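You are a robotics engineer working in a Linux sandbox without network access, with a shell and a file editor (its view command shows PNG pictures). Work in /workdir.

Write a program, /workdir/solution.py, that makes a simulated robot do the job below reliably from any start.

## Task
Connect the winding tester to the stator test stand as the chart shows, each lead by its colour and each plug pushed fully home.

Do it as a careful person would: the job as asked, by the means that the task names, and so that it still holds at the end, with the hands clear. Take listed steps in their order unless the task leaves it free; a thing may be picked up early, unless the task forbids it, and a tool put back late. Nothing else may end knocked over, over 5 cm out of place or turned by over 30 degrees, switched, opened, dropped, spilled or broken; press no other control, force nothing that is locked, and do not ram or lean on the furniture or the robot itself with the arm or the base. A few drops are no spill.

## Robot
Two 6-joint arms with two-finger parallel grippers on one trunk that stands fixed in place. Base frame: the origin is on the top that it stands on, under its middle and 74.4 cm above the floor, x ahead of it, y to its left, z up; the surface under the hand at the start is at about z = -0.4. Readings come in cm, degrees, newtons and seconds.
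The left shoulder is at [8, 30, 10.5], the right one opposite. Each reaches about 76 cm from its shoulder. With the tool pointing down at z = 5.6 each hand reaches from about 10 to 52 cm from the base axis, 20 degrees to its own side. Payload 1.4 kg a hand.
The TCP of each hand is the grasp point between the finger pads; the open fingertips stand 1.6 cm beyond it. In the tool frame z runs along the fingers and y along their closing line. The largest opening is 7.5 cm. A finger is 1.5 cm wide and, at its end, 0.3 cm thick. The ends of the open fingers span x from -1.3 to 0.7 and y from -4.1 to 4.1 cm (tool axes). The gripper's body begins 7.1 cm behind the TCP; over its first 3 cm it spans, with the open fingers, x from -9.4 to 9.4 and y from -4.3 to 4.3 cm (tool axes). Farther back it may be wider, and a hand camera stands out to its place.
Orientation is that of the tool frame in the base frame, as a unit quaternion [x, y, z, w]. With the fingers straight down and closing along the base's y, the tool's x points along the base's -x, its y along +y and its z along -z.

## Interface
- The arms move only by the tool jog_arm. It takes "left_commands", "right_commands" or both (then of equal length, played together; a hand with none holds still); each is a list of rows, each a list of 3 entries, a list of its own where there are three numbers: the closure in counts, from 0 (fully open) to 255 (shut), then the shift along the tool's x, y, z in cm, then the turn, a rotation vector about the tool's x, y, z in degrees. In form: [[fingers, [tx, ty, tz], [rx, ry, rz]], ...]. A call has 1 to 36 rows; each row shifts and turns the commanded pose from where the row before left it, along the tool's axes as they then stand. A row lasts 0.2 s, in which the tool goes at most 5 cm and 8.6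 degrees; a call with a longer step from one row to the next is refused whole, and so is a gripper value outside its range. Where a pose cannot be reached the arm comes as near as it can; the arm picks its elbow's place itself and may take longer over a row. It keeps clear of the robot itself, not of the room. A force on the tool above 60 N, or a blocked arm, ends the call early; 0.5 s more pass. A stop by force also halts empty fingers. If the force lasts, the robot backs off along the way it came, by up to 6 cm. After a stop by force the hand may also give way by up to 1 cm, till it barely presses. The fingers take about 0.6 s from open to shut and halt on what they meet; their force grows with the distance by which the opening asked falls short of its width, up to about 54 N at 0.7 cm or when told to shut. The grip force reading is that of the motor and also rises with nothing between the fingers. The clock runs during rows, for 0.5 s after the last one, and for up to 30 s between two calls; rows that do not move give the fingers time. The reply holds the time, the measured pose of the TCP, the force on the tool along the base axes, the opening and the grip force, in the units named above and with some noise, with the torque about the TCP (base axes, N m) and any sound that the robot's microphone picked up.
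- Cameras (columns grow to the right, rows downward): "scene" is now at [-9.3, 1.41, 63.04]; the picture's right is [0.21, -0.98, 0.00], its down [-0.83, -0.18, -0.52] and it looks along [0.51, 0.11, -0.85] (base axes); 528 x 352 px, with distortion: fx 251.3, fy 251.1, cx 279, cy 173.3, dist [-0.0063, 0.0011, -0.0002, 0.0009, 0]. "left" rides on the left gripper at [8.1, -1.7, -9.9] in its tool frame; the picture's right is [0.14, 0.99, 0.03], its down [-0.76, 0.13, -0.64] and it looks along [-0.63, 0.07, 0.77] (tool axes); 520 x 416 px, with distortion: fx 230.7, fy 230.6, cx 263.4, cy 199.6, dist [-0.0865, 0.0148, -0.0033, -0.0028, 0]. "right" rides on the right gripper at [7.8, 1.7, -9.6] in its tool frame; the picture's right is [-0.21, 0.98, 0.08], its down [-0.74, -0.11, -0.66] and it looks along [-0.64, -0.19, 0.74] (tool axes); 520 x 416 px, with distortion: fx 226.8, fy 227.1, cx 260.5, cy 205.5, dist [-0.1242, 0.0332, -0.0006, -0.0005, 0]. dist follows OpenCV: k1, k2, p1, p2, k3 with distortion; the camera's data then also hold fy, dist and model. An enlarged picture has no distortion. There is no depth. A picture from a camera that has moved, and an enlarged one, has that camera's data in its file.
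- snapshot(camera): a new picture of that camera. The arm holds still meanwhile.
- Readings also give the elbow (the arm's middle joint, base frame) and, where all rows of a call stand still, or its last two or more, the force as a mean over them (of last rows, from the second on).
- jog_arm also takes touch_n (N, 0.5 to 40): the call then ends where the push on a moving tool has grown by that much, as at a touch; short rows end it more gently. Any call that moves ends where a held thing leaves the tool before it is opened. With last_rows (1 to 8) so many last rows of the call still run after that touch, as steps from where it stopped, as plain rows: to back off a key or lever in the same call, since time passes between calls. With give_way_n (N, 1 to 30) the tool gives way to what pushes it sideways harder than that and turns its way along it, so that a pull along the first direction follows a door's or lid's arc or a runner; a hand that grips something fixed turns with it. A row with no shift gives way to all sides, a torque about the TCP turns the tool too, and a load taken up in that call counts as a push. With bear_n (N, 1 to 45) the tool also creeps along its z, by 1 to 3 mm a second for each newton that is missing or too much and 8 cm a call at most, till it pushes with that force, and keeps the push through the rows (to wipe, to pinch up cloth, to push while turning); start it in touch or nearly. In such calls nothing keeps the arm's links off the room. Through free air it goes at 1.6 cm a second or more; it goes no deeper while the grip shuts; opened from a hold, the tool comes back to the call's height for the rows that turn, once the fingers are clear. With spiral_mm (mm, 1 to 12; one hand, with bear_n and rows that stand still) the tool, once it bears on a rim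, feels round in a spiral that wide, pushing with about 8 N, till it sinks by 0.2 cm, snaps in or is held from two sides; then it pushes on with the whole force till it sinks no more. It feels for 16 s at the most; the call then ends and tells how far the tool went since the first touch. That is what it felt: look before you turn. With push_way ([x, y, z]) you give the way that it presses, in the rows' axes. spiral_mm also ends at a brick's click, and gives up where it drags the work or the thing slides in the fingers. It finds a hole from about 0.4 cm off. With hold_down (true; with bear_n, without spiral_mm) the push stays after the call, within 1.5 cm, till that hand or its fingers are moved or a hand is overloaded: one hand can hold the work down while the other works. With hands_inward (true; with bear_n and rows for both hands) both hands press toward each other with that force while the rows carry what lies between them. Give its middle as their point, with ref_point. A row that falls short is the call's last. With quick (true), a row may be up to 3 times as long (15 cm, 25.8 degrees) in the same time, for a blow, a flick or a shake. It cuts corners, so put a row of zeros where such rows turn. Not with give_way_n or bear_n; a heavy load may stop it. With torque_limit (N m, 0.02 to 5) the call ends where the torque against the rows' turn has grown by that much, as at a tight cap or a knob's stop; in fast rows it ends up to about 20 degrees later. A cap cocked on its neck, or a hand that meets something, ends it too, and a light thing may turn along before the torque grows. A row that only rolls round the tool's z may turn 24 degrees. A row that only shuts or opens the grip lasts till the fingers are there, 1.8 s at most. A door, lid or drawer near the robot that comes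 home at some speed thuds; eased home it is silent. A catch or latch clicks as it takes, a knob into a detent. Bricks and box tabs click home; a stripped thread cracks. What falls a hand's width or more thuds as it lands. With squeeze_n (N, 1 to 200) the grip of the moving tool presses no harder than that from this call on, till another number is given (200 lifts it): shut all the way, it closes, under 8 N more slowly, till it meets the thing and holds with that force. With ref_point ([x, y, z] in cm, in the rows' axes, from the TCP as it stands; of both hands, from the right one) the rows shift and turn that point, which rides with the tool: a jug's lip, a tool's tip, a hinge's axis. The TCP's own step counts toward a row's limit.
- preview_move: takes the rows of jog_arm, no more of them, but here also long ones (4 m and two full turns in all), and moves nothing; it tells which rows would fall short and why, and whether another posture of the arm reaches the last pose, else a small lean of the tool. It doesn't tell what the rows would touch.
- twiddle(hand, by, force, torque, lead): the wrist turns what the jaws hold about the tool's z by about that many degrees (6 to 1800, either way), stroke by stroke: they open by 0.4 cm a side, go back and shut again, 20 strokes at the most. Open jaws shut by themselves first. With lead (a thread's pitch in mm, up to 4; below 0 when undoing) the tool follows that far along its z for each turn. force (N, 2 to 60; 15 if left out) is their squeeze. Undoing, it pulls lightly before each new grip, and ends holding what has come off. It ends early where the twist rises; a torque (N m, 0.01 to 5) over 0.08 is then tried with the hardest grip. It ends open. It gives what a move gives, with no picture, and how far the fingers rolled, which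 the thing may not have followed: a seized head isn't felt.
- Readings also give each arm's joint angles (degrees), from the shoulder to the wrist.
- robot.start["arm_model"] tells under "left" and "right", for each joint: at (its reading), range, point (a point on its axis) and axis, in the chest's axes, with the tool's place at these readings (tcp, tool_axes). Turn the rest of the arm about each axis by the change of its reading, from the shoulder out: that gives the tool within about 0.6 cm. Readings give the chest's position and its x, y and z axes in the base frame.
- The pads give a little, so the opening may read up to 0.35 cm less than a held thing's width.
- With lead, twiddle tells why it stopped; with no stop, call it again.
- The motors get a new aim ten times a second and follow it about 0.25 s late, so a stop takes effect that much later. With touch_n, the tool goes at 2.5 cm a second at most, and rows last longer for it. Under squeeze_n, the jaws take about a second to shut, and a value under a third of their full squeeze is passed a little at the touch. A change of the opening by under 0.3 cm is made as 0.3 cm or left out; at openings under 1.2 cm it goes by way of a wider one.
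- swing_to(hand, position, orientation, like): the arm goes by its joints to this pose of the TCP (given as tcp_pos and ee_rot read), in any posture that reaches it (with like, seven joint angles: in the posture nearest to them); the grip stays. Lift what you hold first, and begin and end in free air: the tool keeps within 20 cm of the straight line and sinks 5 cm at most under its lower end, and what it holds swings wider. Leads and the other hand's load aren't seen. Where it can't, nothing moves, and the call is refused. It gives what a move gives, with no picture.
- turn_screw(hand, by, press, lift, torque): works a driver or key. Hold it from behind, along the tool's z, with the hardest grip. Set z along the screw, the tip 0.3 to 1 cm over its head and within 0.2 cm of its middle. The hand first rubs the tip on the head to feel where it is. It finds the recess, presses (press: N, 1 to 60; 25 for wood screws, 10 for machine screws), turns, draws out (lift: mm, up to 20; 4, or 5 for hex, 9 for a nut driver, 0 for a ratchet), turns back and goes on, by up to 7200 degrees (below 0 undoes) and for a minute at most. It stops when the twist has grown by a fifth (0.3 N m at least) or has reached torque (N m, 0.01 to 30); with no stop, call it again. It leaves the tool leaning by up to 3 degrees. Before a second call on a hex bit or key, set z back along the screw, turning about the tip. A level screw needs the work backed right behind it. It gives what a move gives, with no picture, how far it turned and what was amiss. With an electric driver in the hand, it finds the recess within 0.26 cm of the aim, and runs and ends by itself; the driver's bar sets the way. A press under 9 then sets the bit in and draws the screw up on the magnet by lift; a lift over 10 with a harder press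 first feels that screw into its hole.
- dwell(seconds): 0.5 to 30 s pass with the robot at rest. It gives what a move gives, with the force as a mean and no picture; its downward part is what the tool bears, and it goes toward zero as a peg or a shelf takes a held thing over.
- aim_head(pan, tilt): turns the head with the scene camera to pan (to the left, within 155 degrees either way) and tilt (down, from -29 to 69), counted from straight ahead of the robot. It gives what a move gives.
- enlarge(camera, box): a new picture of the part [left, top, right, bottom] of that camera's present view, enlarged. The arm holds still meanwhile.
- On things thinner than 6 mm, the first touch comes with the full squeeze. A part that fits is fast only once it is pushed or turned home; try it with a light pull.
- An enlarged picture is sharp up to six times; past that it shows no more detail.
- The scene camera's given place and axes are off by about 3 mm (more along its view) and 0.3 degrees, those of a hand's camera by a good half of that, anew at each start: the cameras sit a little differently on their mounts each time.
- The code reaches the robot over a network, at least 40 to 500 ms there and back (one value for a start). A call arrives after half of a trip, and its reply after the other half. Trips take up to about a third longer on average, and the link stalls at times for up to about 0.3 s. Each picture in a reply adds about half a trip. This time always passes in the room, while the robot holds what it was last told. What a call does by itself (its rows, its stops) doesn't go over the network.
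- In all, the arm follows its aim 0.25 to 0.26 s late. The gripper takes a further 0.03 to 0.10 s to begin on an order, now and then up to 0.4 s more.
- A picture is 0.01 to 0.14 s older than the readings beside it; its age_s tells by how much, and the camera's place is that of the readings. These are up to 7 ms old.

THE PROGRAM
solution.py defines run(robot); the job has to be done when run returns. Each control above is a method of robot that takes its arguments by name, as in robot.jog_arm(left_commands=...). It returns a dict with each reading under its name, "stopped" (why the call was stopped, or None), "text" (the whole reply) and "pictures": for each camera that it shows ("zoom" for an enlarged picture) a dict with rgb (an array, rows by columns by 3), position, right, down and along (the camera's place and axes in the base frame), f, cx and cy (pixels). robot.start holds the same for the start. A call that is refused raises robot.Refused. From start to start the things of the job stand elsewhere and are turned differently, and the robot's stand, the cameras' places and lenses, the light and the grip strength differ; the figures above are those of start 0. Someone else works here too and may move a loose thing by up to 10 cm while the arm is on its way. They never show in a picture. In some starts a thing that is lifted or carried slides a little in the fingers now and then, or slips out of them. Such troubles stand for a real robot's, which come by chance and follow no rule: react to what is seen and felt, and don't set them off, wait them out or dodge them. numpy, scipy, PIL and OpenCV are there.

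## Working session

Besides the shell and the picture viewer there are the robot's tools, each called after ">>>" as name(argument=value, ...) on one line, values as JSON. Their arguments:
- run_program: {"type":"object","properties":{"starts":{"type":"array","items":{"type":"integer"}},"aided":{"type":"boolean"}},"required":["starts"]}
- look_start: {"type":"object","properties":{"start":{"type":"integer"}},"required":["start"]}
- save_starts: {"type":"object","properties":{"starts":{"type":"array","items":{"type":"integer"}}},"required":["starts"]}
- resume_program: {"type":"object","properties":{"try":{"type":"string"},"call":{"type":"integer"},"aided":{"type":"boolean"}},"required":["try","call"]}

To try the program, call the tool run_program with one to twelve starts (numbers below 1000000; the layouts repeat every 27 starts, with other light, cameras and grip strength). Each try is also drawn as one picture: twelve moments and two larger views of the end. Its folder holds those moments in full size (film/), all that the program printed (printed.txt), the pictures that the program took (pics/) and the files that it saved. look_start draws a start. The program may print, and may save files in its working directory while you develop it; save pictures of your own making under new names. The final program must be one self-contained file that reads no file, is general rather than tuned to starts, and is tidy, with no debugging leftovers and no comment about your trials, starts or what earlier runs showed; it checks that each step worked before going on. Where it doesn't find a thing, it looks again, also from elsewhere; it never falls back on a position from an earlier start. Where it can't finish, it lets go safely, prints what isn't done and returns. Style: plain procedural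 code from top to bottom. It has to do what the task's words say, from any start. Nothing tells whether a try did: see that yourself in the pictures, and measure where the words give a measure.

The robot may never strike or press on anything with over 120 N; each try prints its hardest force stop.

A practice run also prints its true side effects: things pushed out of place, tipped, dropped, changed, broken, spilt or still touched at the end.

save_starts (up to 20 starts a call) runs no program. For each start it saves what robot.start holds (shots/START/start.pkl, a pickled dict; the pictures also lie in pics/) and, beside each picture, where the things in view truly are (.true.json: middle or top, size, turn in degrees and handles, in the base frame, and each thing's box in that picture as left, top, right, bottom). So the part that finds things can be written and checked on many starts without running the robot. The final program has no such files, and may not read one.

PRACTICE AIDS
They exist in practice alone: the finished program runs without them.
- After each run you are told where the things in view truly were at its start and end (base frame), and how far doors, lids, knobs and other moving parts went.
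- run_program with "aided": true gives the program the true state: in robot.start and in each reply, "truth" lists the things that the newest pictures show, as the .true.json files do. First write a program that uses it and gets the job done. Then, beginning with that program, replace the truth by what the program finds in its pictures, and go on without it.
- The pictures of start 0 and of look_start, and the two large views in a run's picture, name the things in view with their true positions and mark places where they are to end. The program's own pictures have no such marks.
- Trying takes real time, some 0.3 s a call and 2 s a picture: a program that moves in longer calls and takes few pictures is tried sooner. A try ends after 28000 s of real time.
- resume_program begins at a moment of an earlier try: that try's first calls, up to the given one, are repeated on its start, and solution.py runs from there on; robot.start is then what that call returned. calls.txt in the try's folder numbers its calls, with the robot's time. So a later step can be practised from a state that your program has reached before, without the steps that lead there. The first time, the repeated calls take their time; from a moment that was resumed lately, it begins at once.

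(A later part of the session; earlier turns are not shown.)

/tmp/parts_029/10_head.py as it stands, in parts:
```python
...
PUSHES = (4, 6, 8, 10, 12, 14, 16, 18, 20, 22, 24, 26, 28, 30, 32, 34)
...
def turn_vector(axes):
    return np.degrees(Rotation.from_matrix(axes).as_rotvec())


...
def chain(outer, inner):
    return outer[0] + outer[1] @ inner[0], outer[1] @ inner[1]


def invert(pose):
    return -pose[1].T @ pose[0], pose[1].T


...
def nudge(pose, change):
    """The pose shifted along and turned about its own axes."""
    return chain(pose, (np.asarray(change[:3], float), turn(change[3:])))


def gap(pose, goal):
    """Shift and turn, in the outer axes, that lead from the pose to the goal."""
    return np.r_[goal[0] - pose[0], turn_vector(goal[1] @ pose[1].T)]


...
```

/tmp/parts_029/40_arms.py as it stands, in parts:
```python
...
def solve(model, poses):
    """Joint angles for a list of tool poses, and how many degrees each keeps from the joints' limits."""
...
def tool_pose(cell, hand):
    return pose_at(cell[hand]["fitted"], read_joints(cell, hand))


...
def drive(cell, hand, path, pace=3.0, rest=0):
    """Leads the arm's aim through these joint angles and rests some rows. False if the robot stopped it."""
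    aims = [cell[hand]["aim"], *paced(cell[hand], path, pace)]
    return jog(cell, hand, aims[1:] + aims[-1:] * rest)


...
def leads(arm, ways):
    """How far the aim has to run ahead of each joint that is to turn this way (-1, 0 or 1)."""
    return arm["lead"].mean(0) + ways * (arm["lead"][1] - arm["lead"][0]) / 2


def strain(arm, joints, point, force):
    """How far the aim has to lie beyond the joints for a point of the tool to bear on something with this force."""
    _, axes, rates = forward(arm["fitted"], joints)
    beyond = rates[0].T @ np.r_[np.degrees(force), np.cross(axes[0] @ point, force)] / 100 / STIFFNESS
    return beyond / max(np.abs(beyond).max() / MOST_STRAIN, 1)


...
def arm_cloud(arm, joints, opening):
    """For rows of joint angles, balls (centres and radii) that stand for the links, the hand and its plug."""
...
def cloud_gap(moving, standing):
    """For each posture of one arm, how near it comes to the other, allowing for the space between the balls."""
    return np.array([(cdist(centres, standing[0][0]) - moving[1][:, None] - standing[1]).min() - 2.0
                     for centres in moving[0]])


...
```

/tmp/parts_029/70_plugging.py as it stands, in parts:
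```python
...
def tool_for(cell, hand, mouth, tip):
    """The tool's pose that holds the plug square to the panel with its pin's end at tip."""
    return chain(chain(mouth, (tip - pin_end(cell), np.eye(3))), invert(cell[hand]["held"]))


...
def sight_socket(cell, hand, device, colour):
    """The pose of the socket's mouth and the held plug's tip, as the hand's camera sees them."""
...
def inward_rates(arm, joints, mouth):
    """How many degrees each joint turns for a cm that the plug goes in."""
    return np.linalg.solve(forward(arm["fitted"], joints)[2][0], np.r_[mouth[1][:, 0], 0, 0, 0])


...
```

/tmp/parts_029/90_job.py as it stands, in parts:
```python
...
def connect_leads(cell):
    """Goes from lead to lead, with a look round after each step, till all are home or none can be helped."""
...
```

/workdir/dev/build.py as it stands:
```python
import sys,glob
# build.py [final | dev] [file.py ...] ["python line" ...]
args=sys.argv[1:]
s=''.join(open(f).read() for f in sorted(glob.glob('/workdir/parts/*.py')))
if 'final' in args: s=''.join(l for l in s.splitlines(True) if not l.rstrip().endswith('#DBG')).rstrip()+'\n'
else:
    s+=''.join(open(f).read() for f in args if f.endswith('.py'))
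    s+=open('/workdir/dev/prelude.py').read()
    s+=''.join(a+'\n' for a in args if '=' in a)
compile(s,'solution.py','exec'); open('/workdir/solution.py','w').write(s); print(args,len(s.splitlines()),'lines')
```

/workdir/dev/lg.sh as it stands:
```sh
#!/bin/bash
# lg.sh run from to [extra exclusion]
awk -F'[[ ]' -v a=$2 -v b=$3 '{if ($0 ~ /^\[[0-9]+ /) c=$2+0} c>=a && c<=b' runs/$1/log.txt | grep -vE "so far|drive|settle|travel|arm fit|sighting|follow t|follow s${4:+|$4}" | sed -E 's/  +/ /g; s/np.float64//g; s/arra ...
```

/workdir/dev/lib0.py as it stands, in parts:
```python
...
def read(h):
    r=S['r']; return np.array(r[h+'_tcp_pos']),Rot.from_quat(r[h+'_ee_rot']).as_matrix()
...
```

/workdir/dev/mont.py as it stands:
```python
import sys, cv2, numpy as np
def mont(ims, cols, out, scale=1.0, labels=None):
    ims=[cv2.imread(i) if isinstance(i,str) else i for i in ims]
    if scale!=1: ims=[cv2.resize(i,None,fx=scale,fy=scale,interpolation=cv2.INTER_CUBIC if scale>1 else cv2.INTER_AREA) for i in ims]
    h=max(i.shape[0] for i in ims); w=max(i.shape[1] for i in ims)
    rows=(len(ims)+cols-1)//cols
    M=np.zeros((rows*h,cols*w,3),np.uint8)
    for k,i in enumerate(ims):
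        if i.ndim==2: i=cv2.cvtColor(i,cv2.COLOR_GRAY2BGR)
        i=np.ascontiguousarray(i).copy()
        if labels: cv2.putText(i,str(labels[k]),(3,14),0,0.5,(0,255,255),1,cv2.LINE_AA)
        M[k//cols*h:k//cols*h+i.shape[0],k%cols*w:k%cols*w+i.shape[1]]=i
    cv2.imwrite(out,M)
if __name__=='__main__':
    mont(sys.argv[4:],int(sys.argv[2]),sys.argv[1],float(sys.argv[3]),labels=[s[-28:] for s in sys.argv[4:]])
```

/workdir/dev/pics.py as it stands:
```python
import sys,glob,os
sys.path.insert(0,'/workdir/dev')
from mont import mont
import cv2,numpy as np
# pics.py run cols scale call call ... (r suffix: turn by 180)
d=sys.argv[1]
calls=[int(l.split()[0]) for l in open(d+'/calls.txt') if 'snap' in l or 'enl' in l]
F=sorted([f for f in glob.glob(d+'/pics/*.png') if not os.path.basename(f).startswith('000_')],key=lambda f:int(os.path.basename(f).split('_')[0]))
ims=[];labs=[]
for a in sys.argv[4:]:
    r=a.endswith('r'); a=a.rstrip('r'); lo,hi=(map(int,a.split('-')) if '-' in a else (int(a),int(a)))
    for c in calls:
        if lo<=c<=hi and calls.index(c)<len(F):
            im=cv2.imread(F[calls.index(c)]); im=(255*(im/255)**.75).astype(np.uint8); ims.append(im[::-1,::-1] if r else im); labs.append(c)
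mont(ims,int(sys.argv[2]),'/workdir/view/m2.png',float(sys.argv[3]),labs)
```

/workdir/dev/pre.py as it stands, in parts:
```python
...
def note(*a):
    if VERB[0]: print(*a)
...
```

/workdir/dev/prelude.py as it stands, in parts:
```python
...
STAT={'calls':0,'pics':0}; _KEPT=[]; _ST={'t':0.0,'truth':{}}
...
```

```bash
cd /workdir && sed -n 1410,1440p runs/021_start6/solution.py | cut -c1-220; sed -n 1436,1470p runs/022_start6/solution.py | cut -c1-220; cat dev/x0.py | cut -c1-200
```

```text
            setbacks[colour] += 1
import pickle
XR=[]
def xshove(cell,hand,mouth,tip,force,variant):
    arm=cell[hand]; s=np.sign(force); goal=tip+[.15*s,0,0]
    joints=joints_for(cell,hand,mouth,goal); ways=s*np.sign(inward_rates(arm,joints,mouth))
    load=strain(arm,joints,arm['held'][0],force*mouth[1][:,0])
    if variant=='plain': return drive(cell,hand,[joints+load+leads(arm,ways)],1.0,rest=3)
    if variant=='rock': return drive(cell,hand,[joints+load+leads(arm,w*ways) for w in (0,1,1,-1,-1,0,1,1,1)],2.0)
    if variant=='wiggle':
        piv=chain(mouth,(goal*[.5,1,1],np.eye(3))); T=chain(invert(piv),tool_for(cell,hand,mouth,goal))
        Q=solve(arm['fitted'],[chain(nudge(piv,[0,0,0,0,p,y]),T) for p,y in ((0,0),(2.5,0),(-2.5,0),(0,0),(0,1.5),(0,-1.5),(0,0))])[0]
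        return drive(cell,hand,list(Q+load+leads(arm,ways)),.5,rest=1)
def xseries(cell,hand,device,colour,forces,variant):
    relax(cell,hand); snaps=cell['snaps']; mouth,tip=sight_socket(cell,hand,device,colour); first=mouth; out=[]
    for force in (0,)+forces:
        if force: xshove(cell,hand,mouth,tip,force,variant); mouth,tip=sight_socket(cell,hand,device,colour)
        mv=(mouth[0]-first[0])@first[1][:,0]; ang=turn_vector(mouth[1].T@chain(tool_pose(cell,hand),cell[hand]['held'])[1])
        XR.append(dict(hand=hand,kind=device['kind'],variant=variant,force=force,aim=cell[hand]['aim'],q=read_joints(cell,hand),W=np.r_[cell['reply'][hand+'_contact_force'],cell['reply'][hand+'_ft_torque']],mouth=mouth,t
        if cell['snaps']>snaps or abs(mv)>.3+.024*abs(force) or (force<0 and tip[0]<XR[-1-len(out)-1]['tip'][0]-.4): break
        if force: out.append(force)
    relax(cell,hand); pickle.dump(XR,open('R.pkl','wb'))
def press_home(cell,hand,device,colour):
    for variant in ('plain','wiggle','rock','plain'):
        xseries(cell,hand,device,colour,tuple(range(4,27,2)),variant)
        measure_held(cell,hand,colour)
        xseries(cell,hand,device,colour,tuple(range(-4,-21,-2)),'wiggle')
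        mouth,tip=sight_socket(cell,hand,device,colour)
        if tip[0]<.25 and not find_hole(cell,hand,device,colour,mouth): break
    XR.append(None)
    if XR.count(None)==2: MAXR[0]=0
import pickle
XR=[]
def xpull(cell,hand,mouth,tip,force,down):
    arm, tip = cell[hand], tip - [0.15, 0, 0]
    pivot = chain(mouth, (tip - [max(tip[0] / 2, 0.2), 0, 0], np.eye(3)))
    tool = chain(invert(pivot), tool_for(cell, hand, mouth, tip))
    path, _ = solve(arm["fitted"], [chain(nudge(pivot, [0, 0, 0, 0, pitch, yaw]), tool) for pitch, yaw in WIGGLE])
    load = strain(arm, path[0], invert(tool)[0], mouth[1] @ [force, 0, -down])
    return drive(cell, hand, path + load + leads(arm, -np.sign(inward_rates(arm, path[0], mouth))), 0.6, rest=1)
def xseries(cell,hand,device,colour,forces,ratio):
    relax(cell,hand); snaps=cell['snaps']; mouth,tip=sight_socket(cell,hand,device,colour); first=mouth; x0=tip[0]; last=None
    for force in (0,)+forces:
        if force: (shove if force>0 else xpull)(cell,hand,mouth,tip,force,ratio*abs(force)); mouth,tip=sight_socket(cell,hand,device,colour)
        mv=(mouth[0]-first[0])@first[1][:,0]; ang=turn_vector(mouth[1].T@chain(tool_pose(cell,hand),cell[hand]['held'])[1])
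        XR.append(dict(hand=hand,kind=device['kind'],variant=str(ratio),force=force,aim=cell[hand]['aim'],q=read_joints(cell,hand),W=np.r_[cell['reply'][hand+'_contact_force'],cell['reply'][hand+'_ft_torque']],mouth=mout
        if cell['snaps']>snaps or (last is not None and abs(mv-last)>.3) or (force<0 and tip[0]<x0-.6): break
        if force: last=mv
    relax(cell,hand); pickle.dump(XR,open('R.pkl','wb')); return tip[0]<x0-.6
def press_home(cell,hand,device,colour):
    for i,ratio in enumerate((.8,0,.4,.8)):
        xseries(cell,hand,device,colour,tuple(range(4,25,2)),ratio)
        if i==3 or not xseries(cell,hand,device,colour,tuple(range(-4,-19,-2)),.3): break
        mouth,tip=sight_socket(cell,hand,device,colour)
        if tip[0]<.25 and not find_hole(cell,hand,device,colour,mouth): break
    xseries(cell,hand,device,colour,tuple(range(8,25,2)),.81)
    XR.append(None)
    if XR.count(None)==2: MAXR[0]=0
    return True
import pickle as _pk, time as _tm, traceback as _tb
np.set_printoptions(precision=2,suppress=True,linewidth=250)
STAT={'calls':0,'pics':0}; _KEPT=[]; _ST={'t':0.0,'truth':{}}
def _fmt(a): return f'{a:.2f}' if isinstance(a,(float,np.floating)) else str(a)
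def note(*a):
    _ST['f'].write(f"[{STAT['calls']} {_ST['t']:.0f}s] "+' '.join(_fmt(x) for x in a)+'\n'); _ST['f'].flush()
def _slim(x):
def setup(robot):
    cell={'robot':robot,'reply':robot.start,'table':-0.55,'devices':{},'lenses':{c:as_view(p) for c,p in robot.start['pictures'].items()}}
    for h in HANDS: cell[h]=new_arm(robot.start,h)
    for h in HANDS: park(cell,h)
    robot.aim_head(pan=0,tilt=55); snapshot(cell,'scene')
    views=scan_bench(cell); survey_devices(cell,views)
    return cell
def xfind(cell,colour):
    views=scan_bench(cell); z=cell['table']+PLUG_HALF[2]*cell['scale']
    im,seen=table_map(views,z); out=[]
    for sc,pose in plug_candidates(likeness(blur(im,1),colour)*seen,z)[:4]:
        v=max(views,key=lambda v:resample(v,pose[0][None,None])[1].item())
        p,q=fit_plug(cell,v,colour,pose,[.5,.5,.02,3,3,10],.5)
        if q>.6: out.append(p)
    return out
def grip_pose(cell,flip,tilt,along,up):
    axes=hand_axes(flip,tilt)
    return np.array([along,0,up-PLUG_HALF[2]*cell['scale']])-axes@FINGER_CORNER,axes
def level(p): return p[0],turn([0,0,heading(p[1][:,0])])
def xtake(cell,h,colour,plug,grip):
    arm=cell[h]; arm['opening']=4.0
    note('travel',travel(cell,h,shifted(chain(level(plug),grip),5*UP)))
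    plug,q=fit_plug(cell,close_up(cell,h,plug[0],11),colour,level(plug),[1,1,1,2,2,5],2.0); note('hover',plug[0],turn_vector(plug[1]),q)
    glide(cell,h,shifted(chain(level(plug),grip),1.8*UP),within=.15)
    plug,q=fit_plug(cell,close_up(cell,h,plug[0],8),colour,level(plug),[.4,.4,.4,2,2,3],.8); note('low',plug[0],turn_vector(plug[1]),q)
    arm['opening']=2.8
    glide(cell,h,chain(level(plug),grip),.7,within=.06)
    rel=chain(invert(tool_pose(cell,h)),level(plug)); note('rel',rel[0],invert(grip)[0],cell['reply'][h+'_contact_force'])
    fit_plug(cell,close_up(cell,h,plug[0],6),colour,level(plug),[.4,.4,.4,2,2,3],.8)
    note('width',set_fingers(cell,h,0)); arm['held']=rel[0]*[1,0,1],turn([0,turn_vector(grip[1]@rel[1])[1],0])@grip[1].T
    glide(cell,h,shifted(tool_pose(cell,h),5*UP))
    return xheld(cell,h,colour)
def xheld(cell,h,colour):
    arm=cell[h]; tool=tool_pose(cell,h); g=chain(tool,arm['held'])
    p,q=fit_plug(cell,close_up(cell,h,g[0],5),colour,g,[.4,.3,.3,.3,.05,.05],.6)
    arm['held']=chain(invert(tool),p); note('held',arm['held'][0],turn_vector(hand_axes(0,40)@arm['held'][1]),q)

import pickle
def xsave(cell,name,**k):
    note('SAVE',name); pickle.dump(({k:v for k,v in cell.items() if k!='robot'},k),open(name+'.pkl','wb'))
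def xload(robot,path):
    cell,k=pickle.load(open(path,'rb')); cell['robot']=robot; return cell,k
def xforce(arm,q,f,at):
    p,R,J=forward(arm['fitted'],q)
    return (np.degrees(J[0,:3].T@f)/100+J[0,3:].T@np.cross(R[0]@at,f)/100)/STIFFNESS
```

```bash
cd /workdir && cat > dev/w.py <<'E'

import pickle
FROM=['']; VAR=[0.8,0.6,[(0,0,0),(0,2.5,0),(0,-2.5,0),(0,0,0),(0,0,1.5),(0,0,-1.5),(0,0,0)]]; FS=[PUSHES[:13]]
def xshove(cell, hand, mouth, tip, force, down):
    arm, tip = cell[hand], tip + [0.15, 0, 0]
    pivot = chain(mouth, (tip - [max(tip[0] / 2, 0.2), 0, 0], np.eye(3)))
    tool = chain(invert(pivot), tool_for(cell, hand, mouth, tip))
    path, _ = solve(arm["fitted"], [chain(nudge(pivot, [0, 0, 0, *w]), tool) for w in VAR[2]])
    load = [strain(arm, q, invert(tool)[0], mouth[1] @ [force, 0, -down]) for q in path]
    return drive(cell, hand, path + load + leads(arm, np.sign(inward_rates(arm, path[0], mouth))), VAR[1], rest=1)
def press_home(cell,hand,device,colour):
    pickle.dump(({k:v for k,v in cell.items() if k not in('robot','maps')},hand,device['kind'],colour),open(f"at_{STAT['calls']}.pkl",'wb'))
    print('at',STAT['calls'])
    mouth,tip=sight_socket(cell,hand,device,colour); first=mouth; snaps=cell['snaps']; o=''
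    for f in FS[0]:
        xshove(cell,hand,mouth,tip,f,min(f,16)*VAR[0]); F=-np.array(cell['reply'][hand+'_contact_force'])@mouth[1]
        mouth,tip=sight_socket(cell,hand,device,colour)
        o+=f" {f}({F[0]:.0f}):{tip[0]:.2f}"; note('PUSH',colour,device['kind'],f,tip,gap(first,mouth)[[0,1,5]],turn_vector(mouth[1].T @ chain(tool_pose(cell, hand), cell[hand]["held"])[1]).round(1))
        if cell['snaps']>snaps or gap(first,mouth)[0]>1.5: break
    print(o,'SNAP'*(cell['snaps']>snaps)); raise ValueError
def run(robot):
    c=pickle.load(open('/workdir/runs/'+FROM[0]+'.pkl','rb'))
    try:
        if isinstance(c,dict): c['robot']=robot; connect_leads(c)
        else: c[0]['robot']=robot; press_home(c[0],c[1],c[0]['devices'][c[2]],c[3])
    except ValueError: pass
E
ls runs/029_start9/cell_* | head -30 | tr '\n' ' '; python3 dev/build.py dev/w.py 'FROM[0]="029_start6/cell_100"' 'VAR[:]=[0.8,1.5,[(0,0,0),(12,0,0),(-12,0,0),(12,0,0),(-12,0,0),(0,0,0)]]'
```

```text
runs/029_start9/cell_1020.pkl runs/029_start9/cell_1126.pkl runs/029_start9/cell_1175.pkl runs/029_start9/cell_200.pkl runs/029_start9/cell_288.pkl runs/029_start9/cell_348.pkl runs/029_start9/cell_417.pkl runs/029_start9/cell_459.pkl runs/029_start9/cell_496.pkl runs/029_start9/cell_60.pkl runs/029_start9/cell_607.pkl runs/029_start9/cell_724.pkl runs/029_start9/cell_797.pkl runs/029_start9/cell_886.pkl runs/029_start9/cell_97.pkl ['dev/w.py', 'FROM[0]="029_start6/cell_100"', 'VAR[:]=[0.8,1.5,[(0,0,0),(12,0,0),(-12,0,0),(12,0,0),(-12,0,0),(0,0,0)]]'] 2065 lines
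```

>>> resume_program(try="029_start6", call=100)

```text
start 6: the program ran to its end; ended at 178 s after 47 calls; force stops 0; side effects: blue test lead a is still touched; picture: runs/030_start6/film.png
truly, at the start (base frame, cm): red test lead middle [29.5, -15.1, -0.4]; red plug middle [30.2, 11.0, -0.2], turned -136.0 degrees; red plug middle [28.2, -41.2, -0.2], turned 4.0 degrees; yellow test lead middle [15.1, -3.3, -0.6]; yellow plug middle [13.7, 20.4, -0.2], turned -57.0 degrees; yellow plug middle [15.2, -26.9, -0.2], turned -55.0 degrees; blue test lead middle [37.9, -7.1, -0.6]; blue plug middle [39.7, 19.0, -0.2], turned -160.0 degrees; blue plug middle [36.3, -33.1, -0.2], turned -9.0 degrees; black test lead middle [25.9, -7.1, -0.6]; black plug middle [20.4, 16.4, -0.2], turned 177.0 degrees; black plug middle [25.5, -29.0, -0.2], turned 17.0 degrees; green test lead middle [27.2, -6.6, -0.2]; green plug middle [25.4, 17.8, -0.2], turned -93.0 degrees; green plug middle [30.9, -29.9, -0.2], turned -150.0 degrees; stator test stand middle [47.0, -24.9, 6.2], turned -87.0 degrees
truly, at the end (base frame, cm): red test lead middle [29.5, -15.1, -0.4]; red plug middle [30.2, 11.0, -0.2], turned -133.0 degrees; red plug middle [28.2, -41.2, -0.2], turned 3.0 degrees; yellow test lead middle [15.1, -3.3, -0.6]; yellow plug middle [13.7, 20.4, -0.2], turned -57.0 degrees; yellow plug middle [15.2, -26.9, -0.2], turned -55.0 degrees; blue test lead middle [33.6, -9.4, 0.6]; blue plug middle [42.8, 3.0, 3.0], turned -125.0 degrees; blue plug middle [36.5, -33.0, -0.2], turned -161.0 degrees; black test lead middle [25.9, -7.1, -0.6]; black plug middle [20.4, 16.4, -0.2], turned -165.0 degrees; black plug middle [25.5, -29.0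, -0.2], turned 16.0 degrees; green test lead middle [27.2, -6.6, -0.2]; green plug middle [25.4, 17.8, -0.1], turned -91.0 degrees; green plug middle [30.9, -30.0, -0.2], turned -148.0 degrees; winding tester middle [50.4, 3.0, 4.6], turned -90.0 degrees
at 36
 4(7):0.96 6(9):1.26 8(12):1.35 10(14):1.49 12(15):1.69 SNAP
```

```bash
cd /workdir; grep -E "PUSH|drive" runs/030_start6/log.txt | tail -10 | sed -E 's/ +/ /g' | cut -c1-150; python3 dev/build.py dev/w.py 'FROM[0]="030_start6/at_36"' 'VAR[:]=[0.0,1.5,[(0,0,0),(12,0,0),(-12,0,0),(12,0,0),(-12,0,0),(0,0,0)]]'; head -3 runs/030_start6/calls.txt | cut -c1-100; tail -1 runs/030_start6/calls.txt | cut -c1-100
```

```text
[38 153s] drive l 23 q [ 43. 18. 107. 22. 113. 38.] lead [-0.09 1.96 -1.34 -0.85 1.92 -0.18] tcp [40.18, 3.06, 4.01] F [-7.2, 5.6, 1.1] w 1.26
[39 153s] PUSH blue tester 4 [0.96 0.04 0. ] [-0. 0. -0.15] [-1.5 -0.1 0.2]
[40 159s] drive l 23 q [ 43. 19. 106. 24. 113. 37.] lead [-0.7 2.2 -0.58 -1.66 2.27 -0.45] tcp [40.52, 3.11, 4.0] F [-9.2, 5.5, 3.3] w 1.26
[41 159s] PUSH blue tester 6 [ 1.26 0.04 -0.02] [0.03 0.06 0.01] [-0.7 0.5 -0. ]
[42 165s] drive l 23 q [ 43. 20. 105. 24. 112. 37.] lead [-1.04 2.82 -0.43 -3.04 3.41 -0.26] tcp [40.67, 3.15, 4.01] F [-12.1, 5.1, 6.5] w 1.26
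[43 165s] PUSH blue tester 8 [ 1.35 0.04 -0.04] [0.07 0.08 0.04] [-0.8 1.1 -0.3]
[44 172s] drive l 23 q [ 43. 20. 105. 24. 112. 37.] lead [-1.58 3.23 -0.46 -3.7 3.43 -0.49] tcp [40.84, 3.16, 3.96] F [-13.8, 4.9, 8.2] w 1.26
[45 172s] PUSH blue tester 10 [ 1.49 0.04 -0.05] [0.11 0.11 0.13] [-0.7 0.7 -0.1]
[46 178s] drive l 23 q [ 42. 20. 105. 24. 112. 37.] lead [-1.79 3.51 -0.12 -4.83 4.33 -0.49] tcp [41.06, 3.19, 3.93] F [-15.4, 5.6, 10.1] w 1.26
[47 178s] PUSH blue tester 12 [ 1.69 0.04 -0.07] [0.12 0.15 0.16] [-0.9 1. -0. ]
['dev/w.py', 'FROM[0]="030_start6/at_36"', 'VAR[:]=[0.0,1.5,[(0,0,0),(12,0,0),(-12,0,0),(12,0,0),(-12,0,0),(0,0,0)]]'] 2065 lines
1 2.6 s jog_arm
2 4.6 s jog_arm
3 6.5 s jog_arm
147 177.7 s snapshot
```

>>> resume_program(try="030_start6", call=136)

```text
start 6: the program ran to its end; ended at 180 s after 11 calls; force stops 0; side effects: blue test lead a is still touched; picture: runs/031_start6/film.png
truly, at the start (base frame, cm): red test lead middle [29.5, -15.1, -0.4]; red plug middle [30.2, 11.0, -0.2], turned -136.0 degrees; red plug middle [28.2, -41.2, -0.2], turned 4.0 degrees; yellow test lead middle [15.1, -3.3, -0.6]; yellow plug middle [13.7, 20.4, -0.2], turned -57.0 degrees; yellow plug middle [15.2, -26.9, -0.2], turned -55.0 degrees; blue test lead middle [37.9, -7.1, -0.6]; blue plug middle [39.7, 19.0, -0.2], turned -160.0 degrees; blue plug middle [36.3, -33.1, -0.2], turned -9.0 degrees; black test lead middle [25.9, -7.1, -0.6]; black plug middle [20.4, 16.4, -0.2], turned 177.0 degrees; black plug middle [25.5, -29.0, -0.2], turned 17.0 degrees; green test lead middle [27.2, -6.6, -0.2]; green plug middle [25.4, 17.8, -0.2], turned -93.0 degrees; green plug middle [30.9, -29.9, -0.2], turned -150.0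 degrees; stator test stand middle [47.0, -24.9, 6.2], turned -87.0 degrees
truly, at the end (base frame, cm): red test lead middle [29.5, -15.1, -0.4]; red plug middle [30.2, 11.0, -0.2], turned -133.0 degrees; red plug middle [28.2, -41.2, -0.2], turned 3.0 degrees; yellow test lead middle [15.1, -3.3, -0.6]; yellow plug middle [13.7, 20.4, -0.2], turned -57.0 degrees; yellow plug middle [15.2, -26.9, -0.2], turned -55.0 degrees; blue test lead middle [33.6, -9.4, 0.6]; blue plug middle [42.8, 3.0, 3.1], turned -137.0 degrees; blue plug middle [36.5, -33.0, -0.2], turned -161.0 degrees; black test lead middle [25.9, -7.1, -0.6]; black plug middle [20.4, 16.4, -0.2], turned -165.0 degrees; black plug middle [25.5, -29.0, -0.2], turned 16.0 degrees; green test lead middle [27.2, -6.6, -0.2]; green plug middle [25.4, 17.8, -0.1], turned -91.0 degrees; green plug middle [30.9, -30.0, -0.2], turned -148.0 degrees; winding tester middle [50.4, 3.0, 4.6], turned -90.0 degrees
at 0
 4(7):1.13 6(10):1.29 8(13):1.40 10(15):1.55 12(17):1.73 SNAP
```

```bash
cd /workdir && python3 dev/build.py dev/w.py 'FROM[0]="030_start6/at_36"' 'VAR[:]=[1.3,2.5,[(0,0,0)]+3*[(15,0,0),(-15,0,0)]+[(0,0,0)]]' 'FS[0]=(4,6,8,9,10,11,12,14,16)'
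```

```text
['dev/w.py', 'FROM[0]="030_start6/at_36"', 'VAR[:]=[1.3,2.5,[(0,0,0)]+3*[(15,0,0),(-15,0,0)]+[(0,0,0)]]', 'FS[0]=(4,6,8,9,10,11,12,14,16)'] 2066 lines
```

>>> resume_program(try="030_start6", call=136)

```text
start 6: the program ran to its end; ended at 173 s after 9 calls; force stops 0; side effects: blue test lead a is still touched; picture: runs/032_start6/film.png
truly, at the start (base frame, cm): red test lead middle [29.5, -15.1, -0.4]; red plug middle [30.2, 11.0, -0.2], turned -136.0 degrees; red plug middle [28.2, -41.2, -0.2], turned 4.0 degrees; yellow test lead middle [15.1, -3.3, -0.6]; yellow plug middle [13.7, 20.4, -0.2], turned -57.0 degrees; yellow plug middle [15.2, -26.9, -0.2], turned -55.0 degrees; blue test lead middle [37.9, -7.1, -0.6]; blue plug middle [39.7, 19.0, -0.2], turned -160.0 degrees; blue plug middle [36.3, -33.1, -0.2], turned -9.0 degrees; black test lead middle [25.9, -7.1, -0.6]; black plug middle [20.4, 16.4, -0.2], turned 177.0 degrees; black plug middle [25.5, -29.0, -0.2], turned 17.0 degrees; green test lead middle [27.2, -6.6, -0.2]; green plug middle [25.4, 17.8, -0.2], turned -93.0 degrees; green plug middle [30.9, -29.9, -0.2], turned -150.0 degrees; stator test stand middle [47.0, -24.9, 6.2], turned -87.0 degrees
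truly, at the end (base frame, cm): red test lead middle [29.5, -15.1, -0.4]; red plug middle [30.2, 11.0, -0.2], turned -133.0 degrees; red plug middle [28.2, -41.2, -0.2], turned 3.0 degrees; yellow test lead middle [15.1, -3.3, -0.6]; yellow plug middle [13.7, 20.4, -0.2], turned -57.0 degrees; yellow plug middle [15.2, -26.9, -0.2], turned -55.0 degrees; blue test lead middle [33.5, -9.4, 0.6]; blue plug middle [42.9, 3.0, 3.0], turned -58.0 degrees; blue plug middle [36.5, -33.0, -0.2], turned -161.0 degrees; black test lead middle [25.9, -7.1, -0.6]; black plug middle [20.4, 16.4, -0.2], turned -165.0 degrees; black plug middle [25.5, -29.0, -0.2], turned 16.0 degrees; green test lead middle [27.2, -6.6, -0.2]; green plug middle [25.4, 17.8, -0.1], turned -91.0 degrees; green plug middle [30.9, -30.0, -0.2], turned -148.0 degrees; winding tester middle [50.4, 3.0, 4.6], turned -90.0 degrees
at 0
 4(6):1.19 6(9):1.34 8(12):1.55 9(12):1.77 SNAP
```

```bash
cd /workdir && python3 dev/build.py dev/w.py 'FROM[0]="029_start9/cell_97"' 'VAR[:]=[0.8,2.0,[(0,0,0)]+2*[(11,0,0),(-11,0,0)]+[(0,0,0)]]'
```

```text
['dev/w.py', 'FROM[0]="029_start9/cell_97"', 'VAR[:]=[0.8,2.0,[(0,0,0)]+2*[(11,0,0),(-11,0,0)]+[(0,0,0)]]'] 2065 lines
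```

>>> resume_program(try="029_start9", call=97)

```text
start 9: the program ran to its end; ended at 184 s after 54 calls; force stops 0; side effects: blue test lead a is still touched; picture: runs/033_start9/film.png
truly, at the start (base frame, cm): red test lead middle [34.6, -3.5, 0.1]; red plug middle [30.8, 21.7, 0.6], turned -128.0 degrees; red plug middle [39.9, -28.8, 0.6], turned 31.0 degrees; yellow test lead middle [33.6, -18.3, 0.1]; yellow plug middle [22.8, 5.3, 0.6], turned -140.0 degrees; yellow plug middle [48.7, -37.6, 0.6], turned 35.0 degrees; blue test lead middle [41.5, 4.5, 0.1]; blue plug middle [38.0, 30.1, 0.6], turned -93.0 degrees; blue plug middle [47.8, -19.1, 0.6], turned 7.0 degrees; black test lead middle [22.2, 2.1, 0.1]; black plug middle [15.6, 27.2, 0.6], turned 114.0 degrees; black plug middle [32.7, -21.8, 0.6], turned 148.0 degrees; green test lead middle [38.7, -2.3, 0.1]; green plug middle [34.7, 23.3, 0.6], turned 73.0 degrees; green plug middle [43.2, -26.8, 0.6], turned -103.0 degrees; winding tester middle [49.1, 12.2, 5.4], turned -76.0 degrees
truly, at the end (base frame, cm): red test lead middle [34.6, -3.5, 0.1]; red plug middle [30.8, 21.7, 0.6], turned -130.0 degrees; red plug middle [39.9, -28.8, 0.6], turned 34.0 degrees; yellow test lead middle [33.6, -18.3, 0.1]; yellow plug middle [22.8, 5.3, 0.6], turned 173.0 degrees; yellow plug middle [48.7, -37.7, 0.6], turned 35.0 degrees; blue test lead middle [33.8, -1.2, 1.3]; blue plug middle [41.6, 10.4, 3.8], turned -59.0 degrees; blue plug middle [47.7, -17.3, 0.6], turned -69.0 degrees; black test lead middle [22.2, 2.1, 0.1]; black plug middle [15.6, 27.2, 0.6], turned 114.0 degrees; black plug middle [32.7, -21.8, 0.6], turned 148.0 degrees; green test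 lead middle [38.8, -2.7, 0.1]; green plug middle [34.5, 22.9, 0.6], turned 71.0 degrees; green plug middle [43.3, -27.2, 0.6], turned -102.0 degrees; winding tester middle [49.1, 12.2, 5.4], turned -76.0 degrees
at 43
 4(5):0.74 6(9):1.23 8(13):1.32 10(14):1.44 12(16):1.64 SNAP
```

```bash
cd /workdir && python3 dev/pics.py runs/029_start2 2 0.8 602r 627r; cp view/m2.png /tmp/a.png; python3 dev/pics.py runs/029_start10 2 0.8 385r 409r; cp view/m2.png /tmp/b.png;  python3 dev/pics.py runs/029_start8 4 0.8 498r 521r 523r 513r;  python3 -c "
import cv2,numpy as np
a=np.hstack([cv2.imread('/tmp/a.png'),cv2.imread('/tmp/b.png')]);b=cv2.imread('view/m2.png');b=cv2.resize(b,(a.shape[1],b.shape[0]*a.shape[1]//b.shape[1]));cv2.imwrite('view/m2.png',np.vstack([a,b]))"; dev/lg.sh 029_start10 335 350 | head -12; dev/lg.sh 029_start2 800 900 "line|PUSH|FED|hold |hands|sight|blue|green|black" | head -32; ls runs/029_start2/map_* runs/029_start10/map_* runs/029_start8/map_*| sed 's/.*map_//; s/.jpg//' | tr '\n' ' '
```

```text
[335 437s] pivot -13.75 24.49 pad [-0.25 -0.04 0.08] grip 4.80 1.34
[336 439s] rel [0.18 0. 0.43] 40.74 [-2.2, -5.3, 5.6]
[338 440s] held blue [ 1.15 -0.16 -0.02] 0.71 [-0.77 0.16 0.11]
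[338 440s] pitch -0.00 1.25 2.41
[349 450s] held blue [-0.25 0.03 0.06] 0.62 [-0.52 0.13 0.05]
[349 450s] pitch -3.30 0.72 1.00
[349 450s] !! not held
[349 450s] spot [30. -8. 0.14] 90.00 1.96 1.00
[349 450s] !! laid
[801 1393s] PLUGGED red tester False
[804 1398s] SETBACK red
[813 1401s] seat tester red False 0.07 0.09
[814 1401s] candidate red [ 30.9 -12.3 0.11] -95.47 1.27 0.90
[815 1401s] candidate red [56.28 27.13 0.11] 161.45 1.12 0.60
[815 1401s] ready? [-7.75 -7.75] 2.28
[815 1401s] ready? [1. 1.] 2.03
[816 1401s] == PLUG red stand left left direct
[826 1432s] rel [-0.68 -0.3 0.36] 40.39 [-4.9, 6.2, 1.5]
[837 1447s] held red [-0.14 0.01 -0.05] 0.86 [-0.33 -0.01 0.05]
[837 1447s] pitch 1.60 13.72 15.87
[873 1523s] SAYS heard: snap
[874 1523s] SNAP red stand 26
[876 1530s] PLUGGED red stand True
[888 1540s] seat stand red True 0.11 0.47
[889 1540s] candidate red [56.32 27.15 0.11] 160.59 1.11 0.62
[889 1540s] ready? [-7.75 -7.75] 2.28
[889 1540s] !! no way red 1
[889 1540s] == TUG red left [48. 27. 1.]
[899 1574s] !! tugged 0.21
[900 1577s] SAYS left hand out of reach, approached as far as the arm can: row 1 (row 1: the arm can't take that pose from this posture; short by 0.0 cm and 3.0 degrees)
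0052 0060 0147 0182 0240 0299 0372 0396 0420 0428 0506 0582 0648 0713 0752 0818 0883 0919 0928 0938 0947 0957 0980 1066 0052 0060 0145 0238 0314 0409 0479 0516 0590 0613 0638 0659 0761 0813 0888 0912 0933 0973 1038 1136 1150 1180 1201 0052 0060 0175 0221 0302 0368 0492 0507 0534 0583 0602 0697 0768 0842 0862 0955 1018 
```

View /workdir/view/m2.png

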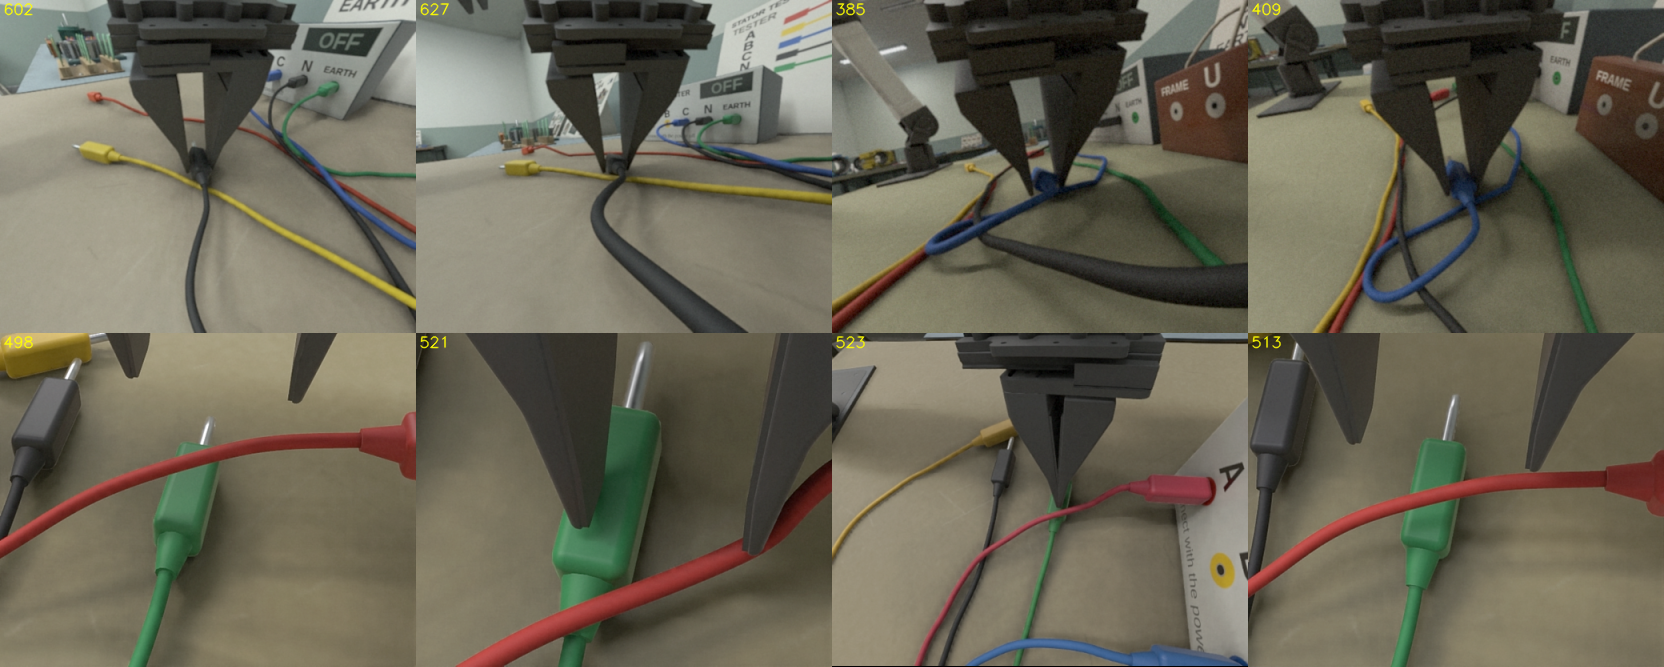

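```bash
cd /workdir && cat > /tmp/t13.py <<'E'
exec(open('/workdir/dev/pre.py').read()); VERB[0]=False
n=lambda s:np.array([float(x) for x in re.findall(r'-?\d+\.?\d*',s)])
for r in ('029_start9','029_start8','029_start6','029_start2'):
    cell=pickle.load(open(sorted(glob.glob(f'runs/{r}/cell_*'))[0],'rb')); A={}; G=[]; o=''
    for l in open(f'runs/{r}/log.txt'):
        m=re.search(r'drive (\w) \d+ q \[(.*?)\] lead \[(.*?)\].* w (\S+)',l)
        if m: A[m[1]]=(n(m[2])+n(m[3]),float(m[4]))
        if ' touch ' in l: G=[99]
        if m and G: G.append(cloud_gap(arm_cloud(cell['left'],*A['l']),arm_cloud(cell['right'],*A['r']))[0])
        if 'meet the other' in l: o+=f' MEET{G[-1]:.1f}'
        if 'PLUGGED' in l and G: o+=f' {min(G):.1f}|'; G=[]
    print(r,o)
E
python3 /tmp/t13.py
```

```text
029_start9  MEET0.1 -0.4| 2.5| 5.2| MEET-2.1 -2.2| MEET-1.1 -1.8| MEET-1.0 -1.7| 8.1|
029_start8  -0.9| 0.5| 0.2| -2.6| -1.5| 5.1| 3.8|
029_start6  -2.8| -2.4| -1.6| 1.8| -1.8| -1.7| -4.9|
029_start2  8.4| 9.0| 5.4|
```

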